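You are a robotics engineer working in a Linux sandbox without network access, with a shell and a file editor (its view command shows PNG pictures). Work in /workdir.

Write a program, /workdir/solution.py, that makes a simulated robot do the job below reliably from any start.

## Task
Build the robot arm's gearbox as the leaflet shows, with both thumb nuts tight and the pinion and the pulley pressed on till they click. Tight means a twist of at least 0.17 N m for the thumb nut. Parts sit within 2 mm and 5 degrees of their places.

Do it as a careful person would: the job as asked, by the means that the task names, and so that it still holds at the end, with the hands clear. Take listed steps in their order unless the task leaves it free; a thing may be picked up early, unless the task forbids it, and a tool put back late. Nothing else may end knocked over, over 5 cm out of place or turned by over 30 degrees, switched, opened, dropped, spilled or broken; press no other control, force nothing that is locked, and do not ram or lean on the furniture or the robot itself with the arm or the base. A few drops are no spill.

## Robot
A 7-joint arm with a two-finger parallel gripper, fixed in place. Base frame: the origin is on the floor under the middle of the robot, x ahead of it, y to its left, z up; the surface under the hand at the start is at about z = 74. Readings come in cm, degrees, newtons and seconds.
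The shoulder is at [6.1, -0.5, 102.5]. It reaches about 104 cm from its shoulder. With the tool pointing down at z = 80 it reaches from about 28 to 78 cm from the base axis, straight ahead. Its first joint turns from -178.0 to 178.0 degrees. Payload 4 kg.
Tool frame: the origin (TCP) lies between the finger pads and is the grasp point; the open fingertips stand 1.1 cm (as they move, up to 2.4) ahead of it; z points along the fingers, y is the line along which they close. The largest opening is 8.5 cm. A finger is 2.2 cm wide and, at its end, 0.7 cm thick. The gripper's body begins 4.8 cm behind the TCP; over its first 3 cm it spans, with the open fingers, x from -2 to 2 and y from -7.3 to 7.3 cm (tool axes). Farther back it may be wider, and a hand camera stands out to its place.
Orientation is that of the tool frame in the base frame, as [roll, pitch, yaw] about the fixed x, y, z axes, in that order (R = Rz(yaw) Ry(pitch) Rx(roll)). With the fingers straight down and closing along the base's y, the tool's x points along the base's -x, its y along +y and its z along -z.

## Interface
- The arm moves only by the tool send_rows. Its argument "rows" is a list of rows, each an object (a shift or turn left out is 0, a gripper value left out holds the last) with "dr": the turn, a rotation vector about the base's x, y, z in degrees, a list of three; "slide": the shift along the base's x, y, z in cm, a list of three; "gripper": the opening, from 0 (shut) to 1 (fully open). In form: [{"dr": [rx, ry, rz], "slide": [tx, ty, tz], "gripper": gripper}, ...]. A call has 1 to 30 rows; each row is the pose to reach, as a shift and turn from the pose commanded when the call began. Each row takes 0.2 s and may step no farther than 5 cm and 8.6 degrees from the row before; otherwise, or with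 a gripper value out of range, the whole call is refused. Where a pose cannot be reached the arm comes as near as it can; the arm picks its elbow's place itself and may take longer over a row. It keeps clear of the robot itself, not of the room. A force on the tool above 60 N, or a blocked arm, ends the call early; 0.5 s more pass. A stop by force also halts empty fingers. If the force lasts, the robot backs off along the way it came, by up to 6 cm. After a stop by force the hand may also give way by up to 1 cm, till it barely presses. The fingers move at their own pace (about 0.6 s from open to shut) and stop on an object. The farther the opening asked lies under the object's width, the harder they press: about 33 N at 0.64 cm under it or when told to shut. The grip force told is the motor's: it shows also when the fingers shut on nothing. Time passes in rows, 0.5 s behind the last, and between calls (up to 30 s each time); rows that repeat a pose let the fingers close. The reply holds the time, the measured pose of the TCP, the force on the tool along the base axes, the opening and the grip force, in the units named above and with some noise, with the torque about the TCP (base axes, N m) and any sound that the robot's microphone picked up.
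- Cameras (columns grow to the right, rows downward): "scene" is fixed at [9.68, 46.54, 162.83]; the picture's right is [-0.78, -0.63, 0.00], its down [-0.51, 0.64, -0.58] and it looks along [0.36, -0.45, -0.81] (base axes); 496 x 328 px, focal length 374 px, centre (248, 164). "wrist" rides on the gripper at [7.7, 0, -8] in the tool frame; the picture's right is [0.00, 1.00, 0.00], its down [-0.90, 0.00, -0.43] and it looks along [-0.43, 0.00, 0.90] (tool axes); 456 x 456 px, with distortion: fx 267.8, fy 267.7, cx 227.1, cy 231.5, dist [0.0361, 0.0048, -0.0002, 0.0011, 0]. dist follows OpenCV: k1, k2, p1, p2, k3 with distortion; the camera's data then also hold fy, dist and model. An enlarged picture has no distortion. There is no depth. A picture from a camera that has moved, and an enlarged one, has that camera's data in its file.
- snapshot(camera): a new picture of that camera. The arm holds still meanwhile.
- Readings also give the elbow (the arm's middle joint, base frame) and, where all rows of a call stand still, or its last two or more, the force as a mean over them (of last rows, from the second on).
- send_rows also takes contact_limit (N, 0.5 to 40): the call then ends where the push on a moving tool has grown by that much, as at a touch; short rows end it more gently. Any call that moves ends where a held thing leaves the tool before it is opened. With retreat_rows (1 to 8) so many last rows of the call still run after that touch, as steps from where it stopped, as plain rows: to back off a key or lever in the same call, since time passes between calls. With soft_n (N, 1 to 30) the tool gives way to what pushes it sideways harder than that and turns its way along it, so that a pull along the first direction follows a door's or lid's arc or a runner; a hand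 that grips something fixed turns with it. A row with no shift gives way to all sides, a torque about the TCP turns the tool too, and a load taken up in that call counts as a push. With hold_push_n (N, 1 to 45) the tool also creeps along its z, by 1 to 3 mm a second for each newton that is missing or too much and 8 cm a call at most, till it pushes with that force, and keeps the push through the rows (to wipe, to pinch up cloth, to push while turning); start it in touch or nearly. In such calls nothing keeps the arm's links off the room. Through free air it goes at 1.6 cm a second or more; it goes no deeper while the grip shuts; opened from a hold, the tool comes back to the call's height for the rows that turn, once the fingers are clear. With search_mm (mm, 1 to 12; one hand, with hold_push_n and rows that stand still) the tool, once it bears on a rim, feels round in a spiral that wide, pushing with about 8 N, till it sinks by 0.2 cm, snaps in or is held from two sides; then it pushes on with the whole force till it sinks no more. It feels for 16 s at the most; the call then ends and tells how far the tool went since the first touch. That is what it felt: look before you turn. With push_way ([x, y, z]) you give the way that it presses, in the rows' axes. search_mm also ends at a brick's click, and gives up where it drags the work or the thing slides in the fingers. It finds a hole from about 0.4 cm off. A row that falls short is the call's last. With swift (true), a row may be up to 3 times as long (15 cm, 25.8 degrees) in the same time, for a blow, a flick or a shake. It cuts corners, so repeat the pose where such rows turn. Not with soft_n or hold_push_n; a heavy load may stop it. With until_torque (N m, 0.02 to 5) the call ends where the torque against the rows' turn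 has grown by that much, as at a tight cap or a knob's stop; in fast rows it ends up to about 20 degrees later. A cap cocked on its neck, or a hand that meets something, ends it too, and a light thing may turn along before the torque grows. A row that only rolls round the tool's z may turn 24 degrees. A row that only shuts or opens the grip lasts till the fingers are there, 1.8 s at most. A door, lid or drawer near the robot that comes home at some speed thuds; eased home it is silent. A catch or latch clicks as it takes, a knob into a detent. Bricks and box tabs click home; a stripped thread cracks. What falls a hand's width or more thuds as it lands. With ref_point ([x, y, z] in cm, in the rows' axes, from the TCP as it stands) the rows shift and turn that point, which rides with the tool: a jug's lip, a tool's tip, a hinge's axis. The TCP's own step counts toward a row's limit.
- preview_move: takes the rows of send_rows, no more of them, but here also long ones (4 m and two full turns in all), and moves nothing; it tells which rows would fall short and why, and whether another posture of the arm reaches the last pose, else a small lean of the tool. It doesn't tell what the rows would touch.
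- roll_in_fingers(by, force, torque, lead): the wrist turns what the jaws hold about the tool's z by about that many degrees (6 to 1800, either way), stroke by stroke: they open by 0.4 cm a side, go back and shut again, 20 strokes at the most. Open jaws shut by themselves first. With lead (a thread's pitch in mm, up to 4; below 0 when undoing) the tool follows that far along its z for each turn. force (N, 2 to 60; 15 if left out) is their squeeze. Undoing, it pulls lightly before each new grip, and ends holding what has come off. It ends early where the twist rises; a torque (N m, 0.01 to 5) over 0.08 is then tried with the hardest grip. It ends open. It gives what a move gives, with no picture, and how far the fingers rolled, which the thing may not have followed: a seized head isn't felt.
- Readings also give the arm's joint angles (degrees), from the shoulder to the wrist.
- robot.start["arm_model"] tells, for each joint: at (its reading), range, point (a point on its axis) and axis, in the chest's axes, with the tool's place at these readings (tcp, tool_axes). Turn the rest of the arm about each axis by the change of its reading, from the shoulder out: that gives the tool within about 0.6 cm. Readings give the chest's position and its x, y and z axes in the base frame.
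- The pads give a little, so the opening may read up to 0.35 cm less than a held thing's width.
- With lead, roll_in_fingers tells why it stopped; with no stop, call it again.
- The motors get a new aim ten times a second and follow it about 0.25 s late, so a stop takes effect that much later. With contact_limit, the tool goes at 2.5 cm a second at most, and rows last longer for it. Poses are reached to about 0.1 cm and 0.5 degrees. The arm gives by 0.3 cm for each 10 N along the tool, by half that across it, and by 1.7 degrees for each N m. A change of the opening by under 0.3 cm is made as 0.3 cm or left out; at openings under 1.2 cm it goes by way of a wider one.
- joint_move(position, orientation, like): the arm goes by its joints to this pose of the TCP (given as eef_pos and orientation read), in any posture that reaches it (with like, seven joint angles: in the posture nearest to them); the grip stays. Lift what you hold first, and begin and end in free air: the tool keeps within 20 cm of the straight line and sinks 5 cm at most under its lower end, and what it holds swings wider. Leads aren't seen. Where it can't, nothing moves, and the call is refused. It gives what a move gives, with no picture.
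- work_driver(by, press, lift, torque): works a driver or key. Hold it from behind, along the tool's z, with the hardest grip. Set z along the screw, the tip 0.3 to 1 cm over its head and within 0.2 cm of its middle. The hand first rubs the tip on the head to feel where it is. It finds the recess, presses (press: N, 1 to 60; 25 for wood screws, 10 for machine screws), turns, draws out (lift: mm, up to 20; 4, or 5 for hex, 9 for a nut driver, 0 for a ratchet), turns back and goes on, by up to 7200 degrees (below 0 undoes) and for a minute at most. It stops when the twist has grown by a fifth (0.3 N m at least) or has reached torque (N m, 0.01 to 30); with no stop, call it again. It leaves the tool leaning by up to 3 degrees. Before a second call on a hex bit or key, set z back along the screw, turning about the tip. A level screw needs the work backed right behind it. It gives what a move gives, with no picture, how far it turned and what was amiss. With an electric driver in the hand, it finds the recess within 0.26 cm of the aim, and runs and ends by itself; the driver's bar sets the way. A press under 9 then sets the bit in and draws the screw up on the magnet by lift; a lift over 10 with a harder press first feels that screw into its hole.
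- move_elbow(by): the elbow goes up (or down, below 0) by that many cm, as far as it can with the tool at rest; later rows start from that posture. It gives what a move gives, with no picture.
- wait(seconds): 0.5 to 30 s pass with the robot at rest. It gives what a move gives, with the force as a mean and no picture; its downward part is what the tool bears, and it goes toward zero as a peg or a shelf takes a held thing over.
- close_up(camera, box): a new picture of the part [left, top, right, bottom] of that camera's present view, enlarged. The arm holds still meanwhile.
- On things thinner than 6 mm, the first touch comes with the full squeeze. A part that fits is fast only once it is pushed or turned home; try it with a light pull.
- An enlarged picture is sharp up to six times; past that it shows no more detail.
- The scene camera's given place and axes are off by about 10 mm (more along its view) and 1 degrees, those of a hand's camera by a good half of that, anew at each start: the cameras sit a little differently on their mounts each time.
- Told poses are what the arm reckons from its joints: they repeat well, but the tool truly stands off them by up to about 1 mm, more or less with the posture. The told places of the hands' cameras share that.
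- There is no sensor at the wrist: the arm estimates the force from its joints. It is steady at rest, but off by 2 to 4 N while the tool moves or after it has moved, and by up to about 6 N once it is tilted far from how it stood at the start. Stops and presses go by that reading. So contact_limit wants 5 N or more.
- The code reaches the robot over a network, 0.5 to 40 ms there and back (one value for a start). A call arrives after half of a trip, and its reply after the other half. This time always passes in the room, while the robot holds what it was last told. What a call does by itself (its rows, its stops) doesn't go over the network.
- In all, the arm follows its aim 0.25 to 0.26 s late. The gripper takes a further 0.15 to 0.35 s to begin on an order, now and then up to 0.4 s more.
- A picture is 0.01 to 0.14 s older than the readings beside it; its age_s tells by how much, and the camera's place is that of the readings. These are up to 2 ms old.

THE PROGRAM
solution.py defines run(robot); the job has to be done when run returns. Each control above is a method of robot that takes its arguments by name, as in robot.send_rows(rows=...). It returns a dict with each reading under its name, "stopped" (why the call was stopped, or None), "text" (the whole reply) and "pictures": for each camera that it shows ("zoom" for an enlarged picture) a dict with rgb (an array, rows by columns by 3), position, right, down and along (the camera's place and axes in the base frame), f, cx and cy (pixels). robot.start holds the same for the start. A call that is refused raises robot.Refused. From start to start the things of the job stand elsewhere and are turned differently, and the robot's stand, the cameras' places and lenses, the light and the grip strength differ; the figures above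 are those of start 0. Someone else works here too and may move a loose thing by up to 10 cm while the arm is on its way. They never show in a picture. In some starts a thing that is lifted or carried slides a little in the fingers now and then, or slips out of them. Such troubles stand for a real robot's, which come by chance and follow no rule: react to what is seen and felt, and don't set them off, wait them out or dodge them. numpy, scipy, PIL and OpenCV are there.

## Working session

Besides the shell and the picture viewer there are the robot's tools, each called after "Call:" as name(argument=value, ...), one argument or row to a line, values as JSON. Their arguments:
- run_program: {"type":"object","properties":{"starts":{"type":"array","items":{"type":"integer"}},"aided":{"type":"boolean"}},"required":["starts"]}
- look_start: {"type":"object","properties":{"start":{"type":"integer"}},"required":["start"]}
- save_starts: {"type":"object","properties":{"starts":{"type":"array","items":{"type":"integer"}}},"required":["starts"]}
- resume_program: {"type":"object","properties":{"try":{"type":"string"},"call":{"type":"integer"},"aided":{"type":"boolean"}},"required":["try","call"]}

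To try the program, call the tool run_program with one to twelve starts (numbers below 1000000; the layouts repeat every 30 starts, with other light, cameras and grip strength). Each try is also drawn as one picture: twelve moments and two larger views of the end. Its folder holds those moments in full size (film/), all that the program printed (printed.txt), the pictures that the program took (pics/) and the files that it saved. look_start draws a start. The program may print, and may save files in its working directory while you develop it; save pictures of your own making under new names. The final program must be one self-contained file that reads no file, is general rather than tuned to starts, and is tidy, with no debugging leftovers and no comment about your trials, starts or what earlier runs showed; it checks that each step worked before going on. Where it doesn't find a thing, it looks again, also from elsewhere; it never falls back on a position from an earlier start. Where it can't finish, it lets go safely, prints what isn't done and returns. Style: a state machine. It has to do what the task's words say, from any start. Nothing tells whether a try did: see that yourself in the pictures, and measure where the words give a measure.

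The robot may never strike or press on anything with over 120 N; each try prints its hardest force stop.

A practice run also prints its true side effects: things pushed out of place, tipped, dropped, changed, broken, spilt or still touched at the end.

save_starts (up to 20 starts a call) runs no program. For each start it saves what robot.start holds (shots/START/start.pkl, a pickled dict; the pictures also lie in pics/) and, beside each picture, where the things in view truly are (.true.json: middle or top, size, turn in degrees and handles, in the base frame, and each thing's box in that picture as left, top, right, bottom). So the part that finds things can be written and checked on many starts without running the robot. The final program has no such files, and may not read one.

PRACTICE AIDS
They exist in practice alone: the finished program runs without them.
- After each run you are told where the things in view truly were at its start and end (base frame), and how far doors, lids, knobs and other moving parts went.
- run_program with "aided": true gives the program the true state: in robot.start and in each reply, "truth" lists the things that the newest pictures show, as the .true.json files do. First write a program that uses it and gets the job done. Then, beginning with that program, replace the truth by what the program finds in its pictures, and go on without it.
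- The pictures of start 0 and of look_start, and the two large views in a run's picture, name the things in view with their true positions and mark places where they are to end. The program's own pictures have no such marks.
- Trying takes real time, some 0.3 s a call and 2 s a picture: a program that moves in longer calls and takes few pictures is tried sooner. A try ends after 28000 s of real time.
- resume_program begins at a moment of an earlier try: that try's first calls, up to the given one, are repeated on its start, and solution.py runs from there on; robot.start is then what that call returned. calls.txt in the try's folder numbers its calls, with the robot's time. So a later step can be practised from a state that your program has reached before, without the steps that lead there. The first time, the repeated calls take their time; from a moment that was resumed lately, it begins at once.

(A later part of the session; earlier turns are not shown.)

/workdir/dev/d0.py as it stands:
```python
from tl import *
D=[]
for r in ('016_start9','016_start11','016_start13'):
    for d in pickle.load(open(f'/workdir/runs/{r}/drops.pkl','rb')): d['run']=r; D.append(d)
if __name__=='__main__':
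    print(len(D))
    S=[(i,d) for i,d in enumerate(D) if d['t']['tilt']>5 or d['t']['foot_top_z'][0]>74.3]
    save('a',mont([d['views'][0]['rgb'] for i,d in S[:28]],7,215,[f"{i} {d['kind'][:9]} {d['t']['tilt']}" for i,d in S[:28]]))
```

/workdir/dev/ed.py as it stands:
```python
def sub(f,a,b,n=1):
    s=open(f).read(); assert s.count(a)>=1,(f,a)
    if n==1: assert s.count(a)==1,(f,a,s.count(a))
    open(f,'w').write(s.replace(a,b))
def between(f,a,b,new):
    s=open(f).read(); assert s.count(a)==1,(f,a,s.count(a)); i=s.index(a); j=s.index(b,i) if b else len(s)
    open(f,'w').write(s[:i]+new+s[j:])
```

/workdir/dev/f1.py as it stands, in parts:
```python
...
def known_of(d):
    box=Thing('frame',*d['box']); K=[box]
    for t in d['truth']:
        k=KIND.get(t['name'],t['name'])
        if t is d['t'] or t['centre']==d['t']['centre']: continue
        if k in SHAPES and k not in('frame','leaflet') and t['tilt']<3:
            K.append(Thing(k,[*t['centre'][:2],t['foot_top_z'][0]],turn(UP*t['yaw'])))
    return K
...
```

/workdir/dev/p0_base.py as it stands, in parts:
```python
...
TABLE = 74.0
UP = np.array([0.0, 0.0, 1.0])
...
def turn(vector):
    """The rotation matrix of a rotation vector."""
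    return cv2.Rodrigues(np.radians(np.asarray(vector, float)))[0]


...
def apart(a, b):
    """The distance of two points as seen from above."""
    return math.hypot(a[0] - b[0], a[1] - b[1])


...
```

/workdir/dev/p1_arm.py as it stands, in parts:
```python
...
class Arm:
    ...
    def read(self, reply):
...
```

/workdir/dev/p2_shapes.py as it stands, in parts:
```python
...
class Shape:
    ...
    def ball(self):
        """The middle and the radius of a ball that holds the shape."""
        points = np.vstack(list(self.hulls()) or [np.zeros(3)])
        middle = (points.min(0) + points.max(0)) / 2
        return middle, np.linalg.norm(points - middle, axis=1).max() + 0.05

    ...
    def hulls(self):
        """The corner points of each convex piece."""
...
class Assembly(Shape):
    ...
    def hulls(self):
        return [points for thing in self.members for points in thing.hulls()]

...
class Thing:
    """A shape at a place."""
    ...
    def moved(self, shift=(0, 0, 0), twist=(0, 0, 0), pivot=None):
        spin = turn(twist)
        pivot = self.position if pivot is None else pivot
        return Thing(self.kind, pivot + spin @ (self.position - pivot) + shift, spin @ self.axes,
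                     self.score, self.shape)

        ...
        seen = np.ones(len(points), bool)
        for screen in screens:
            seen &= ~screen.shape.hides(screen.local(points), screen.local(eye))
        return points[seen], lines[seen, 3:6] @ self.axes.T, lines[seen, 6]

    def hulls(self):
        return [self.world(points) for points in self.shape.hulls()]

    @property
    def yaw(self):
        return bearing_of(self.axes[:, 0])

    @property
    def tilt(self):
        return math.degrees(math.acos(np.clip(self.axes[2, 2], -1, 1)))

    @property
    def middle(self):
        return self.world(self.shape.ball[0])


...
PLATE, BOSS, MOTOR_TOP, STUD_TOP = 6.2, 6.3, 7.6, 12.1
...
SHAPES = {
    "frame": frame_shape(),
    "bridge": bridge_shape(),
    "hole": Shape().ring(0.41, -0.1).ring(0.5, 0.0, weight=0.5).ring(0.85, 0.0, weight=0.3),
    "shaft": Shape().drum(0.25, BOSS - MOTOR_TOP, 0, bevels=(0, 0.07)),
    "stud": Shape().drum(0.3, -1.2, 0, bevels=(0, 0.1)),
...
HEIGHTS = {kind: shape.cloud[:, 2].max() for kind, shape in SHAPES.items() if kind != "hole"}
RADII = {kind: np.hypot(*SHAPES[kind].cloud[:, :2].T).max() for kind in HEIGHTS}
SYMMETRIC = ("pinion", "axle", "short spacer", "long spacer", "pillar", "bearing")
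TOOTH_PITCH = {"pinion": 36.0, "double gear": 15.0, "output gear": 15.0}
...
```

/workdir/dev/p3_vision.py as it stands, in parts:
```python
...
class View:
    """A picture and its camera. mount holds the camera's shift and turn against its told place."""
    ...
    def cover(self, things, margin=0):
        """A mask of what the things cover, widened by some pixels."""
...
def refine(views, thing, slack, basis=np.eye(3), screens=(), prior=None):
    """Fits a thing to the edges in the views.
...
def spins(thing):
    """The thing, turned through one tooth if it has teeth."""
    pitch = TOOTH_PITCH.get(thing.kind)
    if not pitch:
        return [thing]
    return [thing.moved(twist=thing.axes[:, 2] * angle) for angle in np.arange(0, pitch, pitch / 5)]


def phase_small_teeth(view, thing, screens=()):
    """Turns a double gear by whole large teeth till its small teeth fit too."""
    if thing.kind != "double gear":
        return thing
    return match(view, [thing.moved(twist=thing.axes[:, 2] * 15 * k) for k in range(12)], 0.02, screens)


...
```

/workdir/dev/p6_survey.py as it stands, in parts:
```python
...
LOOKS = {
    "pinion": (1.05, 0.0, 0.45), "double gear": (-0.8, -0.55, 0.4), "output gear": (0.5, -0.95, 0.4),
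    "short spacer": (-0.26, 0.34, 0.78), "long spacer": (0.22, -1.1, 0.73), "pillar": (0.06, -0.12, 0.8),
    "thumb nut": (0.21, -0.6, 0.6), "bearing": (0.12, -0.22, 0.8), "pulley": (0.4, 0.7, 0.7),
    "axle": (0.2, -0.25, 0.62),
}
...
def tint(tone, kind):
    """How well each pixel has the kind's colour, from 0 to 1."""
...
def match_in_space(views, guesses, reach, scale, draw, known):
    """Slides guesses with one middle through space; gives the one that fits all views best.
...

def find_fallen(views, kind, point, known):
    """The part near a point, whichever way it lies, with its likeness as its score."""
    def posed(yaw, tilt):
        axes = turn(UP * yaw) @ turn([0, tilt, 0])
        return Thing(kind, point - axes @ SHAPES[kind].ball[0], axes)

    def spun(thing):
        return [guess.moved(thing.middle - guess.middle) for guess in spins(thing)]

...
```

```bash
cd /workdir/dev; python - <<'E'
exec(open('/workdir/dev/ed.py').read())
between('p6_survey.py','def find_fallen(',None,'''def find_fallen(views, kind, point, levels, known):
    """The part near a point, at rest on one of the levels or propped up anyhow, with its likeness as its score."""
    def posed(tilts, level=None):
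        step = {"axle": 6, "bridge": 4}.get(kind, 15)
        things = [Thing(kind, point - axes @ SHAPES[kind].ball[0], axes) for tilt in tilts
                  for yaw in (np.arange(0, 360, step) if tilt % 180 or kind == "bridge" else [0])
                  for axes in [turn(UP * yaw) @ turn([0, tilt, 0])]]
        return things if level is None else [thing.moved(UP * (level - thing.floor)) for thing in things]

    def settle(guesses, reach, slack):
        guesses = [spin.moved(guess.middle - spin.middle) for guess in guesses for spin in spins(guess)]
        thing = match_in_space(views, guesses, reach, 10 if kind == "bridge" else 20, line_drawing, known)
        drawn, thing = thing.score, phase_small_teeth(views[0], thing, known)
        for _ in range(2):
            thing = refine(views, thing, slack, screens=known)
        thing.parts = (drawn, thing.score)  # DBG
        thing.score = (0.5 * drawn + thing.score) / (1.5 * LOOKS[kind][2] if kind in LOOKS else 1.1)
        return thing

    scale, fits = 4.0 if kind == "bridge" else np.clip(14 / SHAPES[kind].ball[1], 6.5, 10), []
    for level, tilt in itertools.product(levels, RESTS[kind]):
        guesses, reach = posed([tilt], level), (3, 3, 0)
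        if len(guesses) > 1:
            rough = match_in_space(views, guesses, reach, scale, silhouette, known)
            guesses, reach = [rough.moved(twist=UP * a, pivot=rough.middle) for a in range(-8, 9, 2)], (0.3, 0.3, 0)
        fits.append(settle(guesses, reach, (1, 1, 0.03, 0.3, 0.3, 10)))
    tilts = (0, 10, 20, 30) if kind == "bridge" else (0, 20, 45, 70, 90, 120, 140, 160)[:5 if kind in SYMMETRIC else 8]
    rough = match_in_space(views, posed(tilts), (3, 3, 2.5), scale, silhouette, known)
    rough = match_in_space(views, [rough.moved(twist=rough.axes @ [a, b, 0], pivot=rough.middle)
                                   for a in range(-12, 13, 4) for b in range(-12, 13, 4)],
                           (0.4, 0.4, 0.6), 2 * scale, silhouette, known)
    flips = [rough, rough.moved(twist=180 * rough.axes[:, 2], pivot=rough.middle)][:1 + (kind == "bridge")]
    fits.append(settle(flips, (0.3, 0.3, 0.4), (1, 1, 1, 8, 8, 10)))
    fits[-1].score *= 0.88
    return fits
''')
sub('p2_shapes.py','SYMMETRIC = (','''RESTS = {kind: (0, 90) for kind in HEIGHTS} | {
    "double gear": (0, 90, 137, 180), "output gear": (0, 90, 123), "thumb nut": (0, 49, 90, 180),
    "pulley": (0, 90, 180), "bridge": (0,)}
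SYMMETRIC = (''')
sub('p2_shapes.py','''    @property
    def middle(self):''','''    @property
    def floor(self):
        """The height of its lowest point."""
        return min(points[:, 2].min() for points in self.hulls())

    @property
    def middle(self):''')
E
cat > f2.py <<'E'
from f1 import *
rng=np.random.default_rng(0); out=[]
for i,d in enumerate(D):
    c=np.array(d['t']['centre']); p=c+rng.uniform(-1,1,3)*[1.5,1.5,1]
    if len(sys.argv)>1 and str(i) not in sys.argv[1:]: continue
    V=[View(q,d['mount']) for q in d['views']]; kind=d['kind']; K=known_of(d)
    K=[t for t in K if apart(t.middle,p)<t.shape.ball[1]+8]
    levels=[TABLE] if c[2]<80 else [TABLE+PLATE]
    t0=time.time(); F=find_fallen(V,kind,p,levels,K); b=max(F,key=lambda t:t.score)
    print(i,kind,d['t']['tilt'],' | '.join('%s%d d%.2f m%.2f s%.2f %.2f'%('*'*(t is b),t.tilt,np.linalg.norm(t.middle-c),*t.parts,t.score) for t in F),'%.1fs'%(time.time()-t0),flush=True)
E
python f2.py
```

```text
0 pinion 0 *0 d0.12 m0.74 s0.40 1.14 | 90 d0.49 m0.27 s0.15 0.43 | 1 d0.11 m0.63 s0.39 0.92 2.6s
1 axle 0 *0 d0.12 m0.50 s0.26 0.55 | 89 d4.95 m0.32 s0.27 0.46 | 58 d4.60 m0.24 s0.31 0.41 3.7s
2 axle 0 *0 d0.27 m0.37 s0.41 0.63 | 90 d4.52 m0.17 s0.29 0.40 | 89 d3.56 m0.16 s0.28 0.34 3.4s
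3 axle 90 0 d3.45 m0.08 s0.09 0.14 | *90 d0.12 m0.66 s0.59 0.99 | 93 d0.19 m0.64 s0.44 0.73 3.3s
4 double gear 0 *0 d0.07 m0.59 s0.36 1.09 | 90 d1.54 m0.15 s0.12 0.33 | 137 d0.62 m0.20 s0.11 0.35 | 179 d0.06 m0.34 s0.19 0.60 | 0 d0.07 m0.69 s0.36 1.03 7.1s
5 short spacer 90 0 d0.15 m0.42 s0.19 0.34 | *90 d0.12 m0.82 s0.69 0.94 | 90 d0.12 m0.78 s0.69 0.81 1.9s
6 long spacer 90 0 d0.80 m0.16 s0.15 0.21 | *89 d0.08 m0.85 s0.69 1.02 | 89 d0.08 m0.80 s0.69 0.88 2.6s
7 double gear 0 0 d1.08 m0.19 s0.18 0.46 | 90 d1.79 m0.20 s0.12 0.37 | 137 d0.52 m0.21 s0.11 0.37 | *179 d0.98 m0.41 s0.16 0.61 | 7 d0.22 m0.44 s0.19 0.60 8.3s
8 short spacer 0 *0 d0.08 m1.01 s0.69 1.02 | 89 d0.10 m0.57 s0.21 0.42 | 0 d0.08 m1.01 s0.69 0.90 1.5s
9 output gear 123 0 d2.14 m0.14 s0.13 0.33 | 90 d0.97 m0.15 s0.16 0.39 | *122 d0.11 m0.49 s0.31 0.92 | 123 d0.12 m0.44 s0.27 0.72 6.9s
10 pillar 0 *0 d0.15 m0.94 s0.60 0.89 | 89 d0.95 m0.26 s0.12 0.20 | 0 d0.15 m0.95 s0.60 0.79 2.3s
11 pillar 0 *0 d0.14 m0.90 s0.51 0.80 | 89 d1.01 m0.17 s0.11 0.16 | 0 d0.14 m0.95 s0.51 0.72 1.9s
12 thumb nut 180 0 d0.08 m0.90 s0.32 0.86 | 48 d0.29 m0.61 s0.21 0.57 | 90 d0.44 m0.32 s0.17 0.36 | *179 d0.11 m0.85 s0.44 0.96 | 149 d0.16 m0.66 s0.26 0.58 2.7s
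13 bearing 0 *0 d0.10 m0.92 s0.65 0.93 | 89 d1.51 m0.13 s0.14 0.17 | 20 d0.11 m0.69 s0.32 0.49 1.9s
14 pinion 90 0 d1.25 m0.13 s0.12 0.26 | *90 d0.06 m0.48 s0.29 0.79 | 88 d0.03 m0.49 s0.33 0.74 3.2s
15 axle 90 0 d2.53 m0.15 s0.12 0.20 | *90 d0.05 m0.59 s0.67 1.04 | 90 d0.15 m0.60 s0.42 0.68 3.6s
16 axle 90 0 d2.61 m0.18 s0.16 0.28 | *89 d0.03 m0.59 s0.59 0.95 | 89 d0.03 m0.59 s0.59 0.84 3.6s
17 axle 90 0 d5.83 m0.09 s0.16 0.22 | *90 d0.12 m0.56 s0.56 0.91 | 83 d0.10 m0.53 s0.39 0.62 3.5s
18 long spacer 90 0 d0.95 m0.26 s0.12 0.23 | *90 d0.05 m0.82 s0.50 0.83 | 90 d0.05 m0.83 s0.49 0.73 2.3s
19 short spacer 90 0 d0.13 m0.37 s0.19 0.32 | *89 d0.07 m0.70 s0.65 0.85 | 59 d0.39 m0.57 s0.23 0.39 2.1s
20 pillar 90 0 d1.68 m0.15 s0.11 0.15 | *90 d0.10 m0.83 s0.69 0.92 | 90 d0.10 m0.80 s0.69 0.80 2.2s
21 thumb nut 0 *0 d0.06 m0.93 s0.46 1.02 | 49 d0.19 m0.47 s0.18 0.46 | 90 d0.35 m0.30 s0.14 0.33 | 179 d0.08 m0.52 s0.22 0.53 | 0 d0.06 m0.91 s0.46 0.89 3.4s
22 pinion 180 *0 d0.06 m0.64 s0.42 1.09 | 90 d0.51 m0.33 s0.18 0.51 | 1 d0.06 m0.66 s0.41 0.97 2.8s
23 axle 90 0 d4.38 m0.18 s0.15 0.25 | *90 d0.08 m0.60 s0.60 0.97 | 94 d0.13 m0.57 s0.38 0.63 3.8s
24 axle 0 *0 d0.12 m0.45 s0.24 0.50 | 90 d4.22 m0.13 s0.16 0.24 | 0 d1.72 m0.23 s0.25 0.35 3.8s
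25 axle 90 0 d2.58 m0.15 s0.11 0.19 | *89 d0.05 m0.58 s0.53 0.88 | 94 d0.13 m0.58 s0.39 0.64 4.3s
26 double gear 0 *0 d0.11 m0.56 s0.36 1.06 | 89 d1.46 m0.14 s0.09 0.26 | 137 d0.58 m0.22 s0.11 0.36 | 179 d0.09 m0.38 s0.19 0.63 | 4 d0.10 m0.47 s0.19 0.63 6.8s
27 short spacer 0 *0 d0.08 m1.02 s0.77 1.09 | 89 d0.15 m0.58 s0.20 0.42 | 0 d0.08 m1.02 s0.77 0.96 2.2s
28 long spacer 90 0 d0.87 m0.23 s0.13 0.22 | *90 d0.12 m0.88 s0.56 0.91 | 90 d0.12 m0.87 s0.56 0.80 2.2s
29 double gear 0 *0 d0.10 m0.49 s0.38 1.04 | 90 d1.51 m0.15 s0.10 0.29 | 137 d0.59 m0.22 s0.11 0.37 | 179 d0.08 m0.40 s0.19 0.66 | 4 d0.20 m0.52 s0.22 0.71 8.2s
30 short spacer 0 *0 d0.09 m0.91 s0.66 0.95 | 89 d0.18 m0.48 s0.15 0.33 | 0 d0.09 m0.94 s0.66 0.85 2.5s
31 output gear 0 *0 d0.05 m0.74 s0.36 1.22 | 90 d0.97 m0.13 s0.10 0.27 | 123 d0.73 m0.23 s0.12 0.39 | 19 d0.44 m0.37 s0.16 0.51 7.2s
32 pillar 90 0 d1.52 m0.13 s0.11 0.14 | *89 d0.12 m0.82 s0.65 0.88 | 89 d0.12 m0.81 s0.64 0.77 2.2s
33 pillar 90 0 d1.67 m0.16 s0.10 0.15 | *90 d0.08 m0.84 s0.56 0.81 | 90 d0.08 m0.75 s0.56 0.69 1.9s
34 bridge 21 0 d3.27 m0.31 s0.15 0.27 | *21 d0.11 m0.75 s0.72 0.88 9.8s
35 thumb nut 0 *0 d0.08 m0.97 s0.51 1.10 | 48 d0.26 m0.59 s0.19 0.53 | 90 d0.54 m0.31 s0.13 0.31 | 179 d0.10 m0.56 s0.25 0.59 | 170 d0.48 m0.58 s0.24 0.52 2.6s
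36 bearing 2 *2 d0.08 m0.72 s0.81 0.98 | 90 d1.23 m0.10 s0.11 0.13 | 35 d0.31 m0.54 s0.22 0.36 2.5s
```

```bash
cd /workdir/dev; cat > f3.py <<'E'
from f1 import *
cv2.setNumThreads(1)
rng=np.random.default_rng(0); par=int(sys.argv[1])
for i,d in enumerate(D):
    c=np.array(d['t']['centre']); p=c+rng.uniform(-1,1,3)*[1.5,1.5,1]
    if i%2!=par or d['kind']=='bridge': continue
    V=[View(q,d['mount']) for q in d['views']]; K=known_of(d)
    K=[t for t in K if apart(t.middle,p)<t.shape.ball[1]+8]
    levels=[TABLE] if c[2]<80 else [TABLE+PLATE]
    row=[]
    for kind in ('axle','pillar','bearing','thumb nut','long spacer','short spacer','pinion','pulley','output gear'):
        if kind==d['kind']: continue
        F=find_fallen(V,kind,p,levels,K); b=max(F,key=lambda t:t.score)
        if b.score>0.45:
            n=min(d['truth'],key=lambda t:np.linalg.norm(t['centre']-b.middle))
            col=np.mean([tint(v.tone,kind)[v.cover([b])].mean() for v in V])
            row.append('%s t%d %.2f col %.2f (%s %.1f)'%(kind,b.tilt,b.score,col,n['name'],np.linalg.norm(n['centre']-b.middle)))
    print(i,d['kind'],':',' | '.join(row),flush=True)
E
export OMP_NUM_THREADS=1 OPENBLAS_NUM_THREADS=1; (timeout 560 python f3.py 0 > /tmp/f30.txt 2>&1 &  timeout 560 python f3.py 1 > /tmp/f31.txt 2>&1; wait); sort -n /tmp/f3[01].txt | cut -c1-330
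```

```text
0 pinion : 
1 axle : bearing t68 0.47 col 0.90 (steel axle 4.6)
2 axle : thumb nut t91 0.58 col 0.49 (steel axle 4.1) | pinion t89 0.52 col 0.08 (steel axle 2.6)
3 axle : 
4 double gear : long spacer t0 0.47 col 0.03 (double gear 0.1) | output gear t0 0.47 col 0.02 (double gear 0.9)
5 short spacer : long spacer t89 0.46 col 0.04 (short spacer 0.7) | pinion t80 0.51 col 0.02 (short spacer 0.8)
6 long spacer : axle t88 0.59 col 0.95 (long spacer 2.9) | bearing t91 0.58 col 0.86 (long spacer 3.7) | short spacer t89 0.53 col 0.00 (long spacer 0.6) | pinion t90 0.61 col 0.01 (long spacer 0.4) | output gear t90 0.50 col 0.12 (long spacer 1.8)
7 double gear : 
8 short spacer : thumb nut t179 0.47 col 0.17 (short spacer 0.2) | long spacer t6 0.53 col 0.02 (short spacer 0.4)
9 output gear : pinion t90 0.46 col 0.01 (output gear 2.5)
10 pillar : pinion t89 0.51 col 0.04 (pillar 0.7)
11 pillar : pinion t89 0.54 col 0.04 (pillar 0.6)
12 thumb nut : 
13 bearing : thumb nut t0 0.64 col 0.23 (ball bearing 0.2) | pulley t0 0.72 col 0.03 (ball bearing 0.1)
14 pinion : 
15 axle : 
16 axle : bearing t90 0.45 col 0.62 (steel axle 1.6) | pinion t90 0.50 col 0.03 (thumb nut 1.2)
17 axle : pinion t89 0.48 col 0.04 (steel axle 1.1)
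18 long spacer : pinion t89 0.51 col 0.01 (long spacer 0.4)
19 short spacer : axle t90 0.68 col 0.71 (steel axle 0.1) | thumb nut t77 0.51 col 0.27 (steel axle 1.1) | long spacer t90 0.53 col 0.03 (short spacer 0.6) | pinion t89 0.72 col 0.02 (short spacer 0.9)
20 pillar : pinion t90 0.70 col 0.02 (pillar 0.7)
21 thumb nut : axle t90 0.61 col 0.82 (thumb nut 2.9)
22 pinion : axle t90 0.63 col 0.87 (motor pinion 2.4) | bearing t92 0.51 col 0.85 (motor pinion 2.6) | thumb nut t90 0.52 col 0.19 (motor pinion 3.4) | output gear t90 0.48 col 0.11 (motor pinion 2.4)
23 axle : pinion t90 0.47 col 0.11 (steel axle 3.3)
24 axle : 
25 axle : pinion t89 0.45 col 0.05 (steel axle 1.2)
26 double gear : long spacer t0 0.46 col 0.03 (double gear 0.1) | output gear t0 0.48 col 0.03 (double gear 0.9)
27 short spacer : thumb nut t179 0.46 col 0.23 (short spacer 0.1) | long spacer t7 0.54 col 0.03 (short spacer 0.4)
28 long spacer : axle t91 0.49 col 0.45 (long spacer 2.8) | bearing t105 0.47 col 0.36 (long spacer 2.9) | pinion t85 0.73 col 0.01 (long spacer 0.1)
29 double gear : 
30 short spacer : long spacer t0 0.79 col 0.01 (short spacer 0.6)
31 output gear : bearing t86 0.46 col 0.70 (output gear 4.6) | long spacer t3 0.46 col 0.59 (output gear 0.4) | pinion t85 0.54 col 0.04 (output gear 3.8)
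32 pillar : axle t89 0.47 col 0.60 (pillar 0.9) | pinion t90 0.66 col 0.03 (pillar 0.5)
33 pillar : axle t89 0.48 col 0.65 (pillar 1.1) | thumb nut t91 0.48 col 0.45 (pillar 1.6) | pinion t103 0.73 col 0.03 (pillar 0.5)
35 thumb nut : 
36 bearing : thumb nut t0 0.52 col 0.12 (ball bearing 0.1) | pulley t0 0.56 col 0.03 (ball bearing 0.3)
```

```bash
cd /workdir/runs; for d in 015_start{2,4,5,7}; do echo == $d; awk '/-- insert (pinion|pulley)/{p=1} /-- check/{p=0} p' $d/log.txt | cut -c1-210; done | head -70; grep -h "^\[[0-9]*\] roll" -A1 015_start{2,4}/log.txt | cut -c1-330
```

```text
== 015_start2
[89] -- insert pinion
[93] insert [-0.01 -0.    0.1 ] [-0.6  0.4  1.4] True
[94] push [48.94 34.28 83.11] F [-5.  -3.3 17.6] M [-0.13, 0.04, 0.22] w 2.27 []
[94]     [-0.    0.02  0.07]
[96] -- press pinion
[100] press [48.9  34.26 84.07] F [-7.  -6.7 25.5] M [-0.15, 0.11, 0.19] w 0.00 ['heard: snap']
[100]     [ 0.05 -0.03 -0.04]
[475] -- insert pulley
[479] insert [0.   0.02 0.17] [ 0.5 -1.7  1.9] True
[480] search [39.01 35.14 88.28] F [-4.2 -1.7  7. ] M [-0.19, 0.22, 0.06] w 3.35 ['the tool went since the first touch: [0.13, -0.01, 0.0]']
[480]     [0.12 0.02 0.14]
[481] push [39.04 35.14 88.26] F [-5.7 -4.6 17.3] M [-0.15, 0.11, 0.05] w 3.35 []
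[481]     [0.17 0.02 0.12]
[483] -- press pulley
[487] press [38.79 35.2  89.41] F [-2.8 -4.2 25.1] M [-0.16, 0.3, 0.19] w 0.00 []
[487]     [0.04 0.04 0.09]
[488] press [38.8  35.18 89.31] F [-5.3 -6.7 35.9] M [-0.12, 0.39, 0.21] w 0.00 ['heard: snap']
[488]     [ 0.05  0.02 -0.01]
== 015_start4
[104] -- insert pinion
[108] insert [0.06 0.01 0.11] [-1.4 -1.1  4.7] False
[109] push [51.32  3.98 83.09] F [-5.8 -1.7 18.9] M [0.14, 0.22, 0.11] w 2.27 []
[109]     [0.07 0.01 0.1 ]
[111] -- press pinion
[115] press [51.38  3.94 84.08] F [-7.3 -2.4 25.9] M [0.16, 0.32, 0.01] w 0.00 ['heard: snap']
[115]     [ 0.02  0.   -0.04]
[430] -- insert pulley
[434] insert [-0.    0.02  0.15] [-0.1 -1.4 -2.9] True
[435] push [61.61  3.62 88.2 ] F [-6.3  0.3 17.2] M [-0.1, -0.05, 0.04] w 3.35 []
[435]     [0.11 0.   0.11]
[437] -- press pulley
[441] press [61.64  3.63 89.29] F [-6.5 -1.9 25.4] M [0.15, 0.42, 0.07] w 0.00 ['heard: snap']
[441]     [ 0.04  0.03 -0.04]
== 015_start5
[74] -- insert pinion
[78] insert [-0.02  0.03  1.12] [ 0.4  0.1 -1.1] True
[79] search [53.09 18.47 82.98] F [-0.6 -0.9  0.5] M [0.15, 0.17, 0.05] w 2.28 ['the tool went since the first touch: [-0.13, -0.13, -0.11]', 'heard: snap', 'stopped in row 10: it sank and bears again, or is he
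[79]     [-0.09 -0.09 -0.04]
[394] -- insert pulley
[398] insert [0.02 0.03 0.15] [-0.2  1.3 -0.4] True
[399] search [43.52 22.15 88.29] F [4.4 1.1 7.1] M [-0.24, 0.53, -0.06] w 3.37 ['the tool went since the first touch: [-0.23, -0.05, -0.01]']
[399]     [-0.14  0.02  0.13]
[400] push [43.52 22.18 88.27] F [ 3.   0.4 17.3] M [-0.25, 0.52, -0.07] w 3.37 []
[400]     [-0.15  0.06  0.11]
[402] -- press pulley
[406] press [43.83 22.25 89.43] F [-1.4  0.4 24.7] M [-0.47, 0.38, -0.13] w 0.00 []
[406]     [0.18 0.08 0.16]
[407] press [43.82 22.23 89.3 ] F [-4.  -1.  34.9] M [-0.48, 0.43, -0.2] w 0.00 ['heard: snap']
[407]     [0.17 0.06 0.03]
== 015_start7
[76] -- insert pinion
[80] insert [ 0.04 -0.    1.16] [1.2 2.1 0.6] True
[81] search [52.51 13.5  83.14] F [0.3 1.  2.4] M [-0.13, 0.14, 0.14] w 2.28 ['the tool went since the first touch: [0.0, -0.07, -1.05]', 'stopped in row 10: it sank and bears again, or is held from two sides; 
[81]     [ 0.03 -0.09  0.09]
[82] push [52.51 13.51 83.03] F [-4.1  0.  17. ] M [-0.3, 0.35, 0.15] w 2.28 ['heard: snap']
[82]     [ 0.03 -0.08 -0.02]
[386] -- insert pulley
[390] insert [0.08 0.05 0.24] [ 0.7  1.1 -0.3] True
[391] search [52.32  3.33 88.34] F [3.1 3.3 0.4] M [-0.36, 0.17, 0.07] w 3.33 ['the tool went since the first touch: [-0.29, -0.11, 0.06]', 'stopped in row 10: it sank and bears again, or is held from two sides
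[391]     [-0.16 -0.05  0.26]
[392] push [52.43  3.3  88.25] F [ 0.8  1.7 19. ] M [-0.24, 0.33, 0.14] w 3.33 []
[392]     [-0.04 -0.07  0.17]
[394] -- press pulley
[398] press [52.83  3.32 89.34] F [-4.   1.9 24.8] M [-0.37, 0.18, 0.17] w 0.00 []
[398]     [0.25 0.05 0.03]
[399] press [52.85  3.33 89.28] F [-3.2  0.1 34. ] M [-0.14, 0.38, 0.13] w 0.00 ['heard: snap']
[399]     [ 0.27  0.06 -0.03]
[364] roll [52.5  33.22 87.3 ] F [-0.1 -1.  -0.6] M [0.27, 0.01, 0.17] w 3.17 ['fingers rolled: 870.0', 'strokes: 6']
[364]     [ 0.12 -0.39 -0.49]
[366] roll [52.56 33.21 87.66] F [ 0.3  0.1 -0.8] M [0.04, -0.03, 0.03] w 3.20 ['fingers rolled: 900.0', 'strokes: 6']
[366]     [ 0.18 -0.4  -0.13]
[368] roll [52.56 33.31 87.83] F [ 0.7 -0.4 -1. ] M [0.07, 0.04, 0.16] w 3.20 ['fingers rolled: 395.0', 'strokes: 5', 'stopped: the twist at the wrist rose to the torque asked for']
[368]     [ 0.18 -0.3   0.04]
--
[389] roll [34.28 35.73 88.13] F [ 0.9 -0.2 -1. ] M [0.23, 0.15, 0.02] w 3.24 ['fingers rolled: 870.0', 'strokes: 6']
[389]     [ 0.02 -0.12  0.31]
[391] roll [34.24 35.75 87.85] F [ 1.3  0.1 -0.8] M [0.02, 0.08, 0.2] w 3.20 ['fingers rolled: 900.0', 'strokes: 6']
[391]     [-0.02 -0.1   0.03]
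[393] roll [34.32 35.78 87.8 ] F [ 0.7 -0.7 -0.4] M [0.28, -0.02, 0.08] w 3.20 ['fingers rolled: 373.0', 'strokes: 5', 'stopped: the twist at the wrist rose to the torque asked for']
[393]     [ 0.06 -0.07 -0.02]
--
[369] roll [47.72  4.02 88.28] F [-0.3 -1.5 -4.6] M [0.32, -0.04, 0.03] w 3.28 ['fingers rolled: 930.0', 'strokes: 6']
[369]     [-0.04 -0.01  0.51]
[371] roll [47.69  4.04 88.13] F [-1.  -3.3 -5.8] M [0.58, -0.14, 0.1] w 3.24 ['fingers rolled: 900.0', 'strokes: 6']
[371]     [-0.07  0.01  0.36]
[373] roll [47.68  4.13 88.13] F [ 0.3 -3.6 -3. ] M [0.64, 0.07, 0.02] w 3.24 ['fingers rolled: 322.0', 'strokes: 4', 'stopped: the twist at the wrist rose to the torque asked for']
[373]     [-0.08  0.1   0.36]
--
[394] roll [66.01  3.48 88.1 ] F [ 1.5 -0.6 -2.8] M [0.07, 0.1, 0.1] w 3.24 ['fingers rolled: 900.0', 'strokes: 6']
[394]     [-0.08  0.02  0.37]
[396] roll [66.11  3.46 87.98] F [ 1.9 -2.7 -0.2] M [0.38, 0.28, -0.05] w 3.24 ['fingers rolled: 900.0', 'strokes: 6']
[396]     [ 0.02 -0.    0.25]
[398] roll [66.16  3.47 87.82] F [-0.6 -1.2 -2.7] M [0.13, -0.04, -0.04] w 3.24 ['fingers rolled: 373.0', 'strokes: 5', 'stopped: the twist at the wrist rose to the torque asked for']
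[398]     [0.07 0.01 0.09]
```

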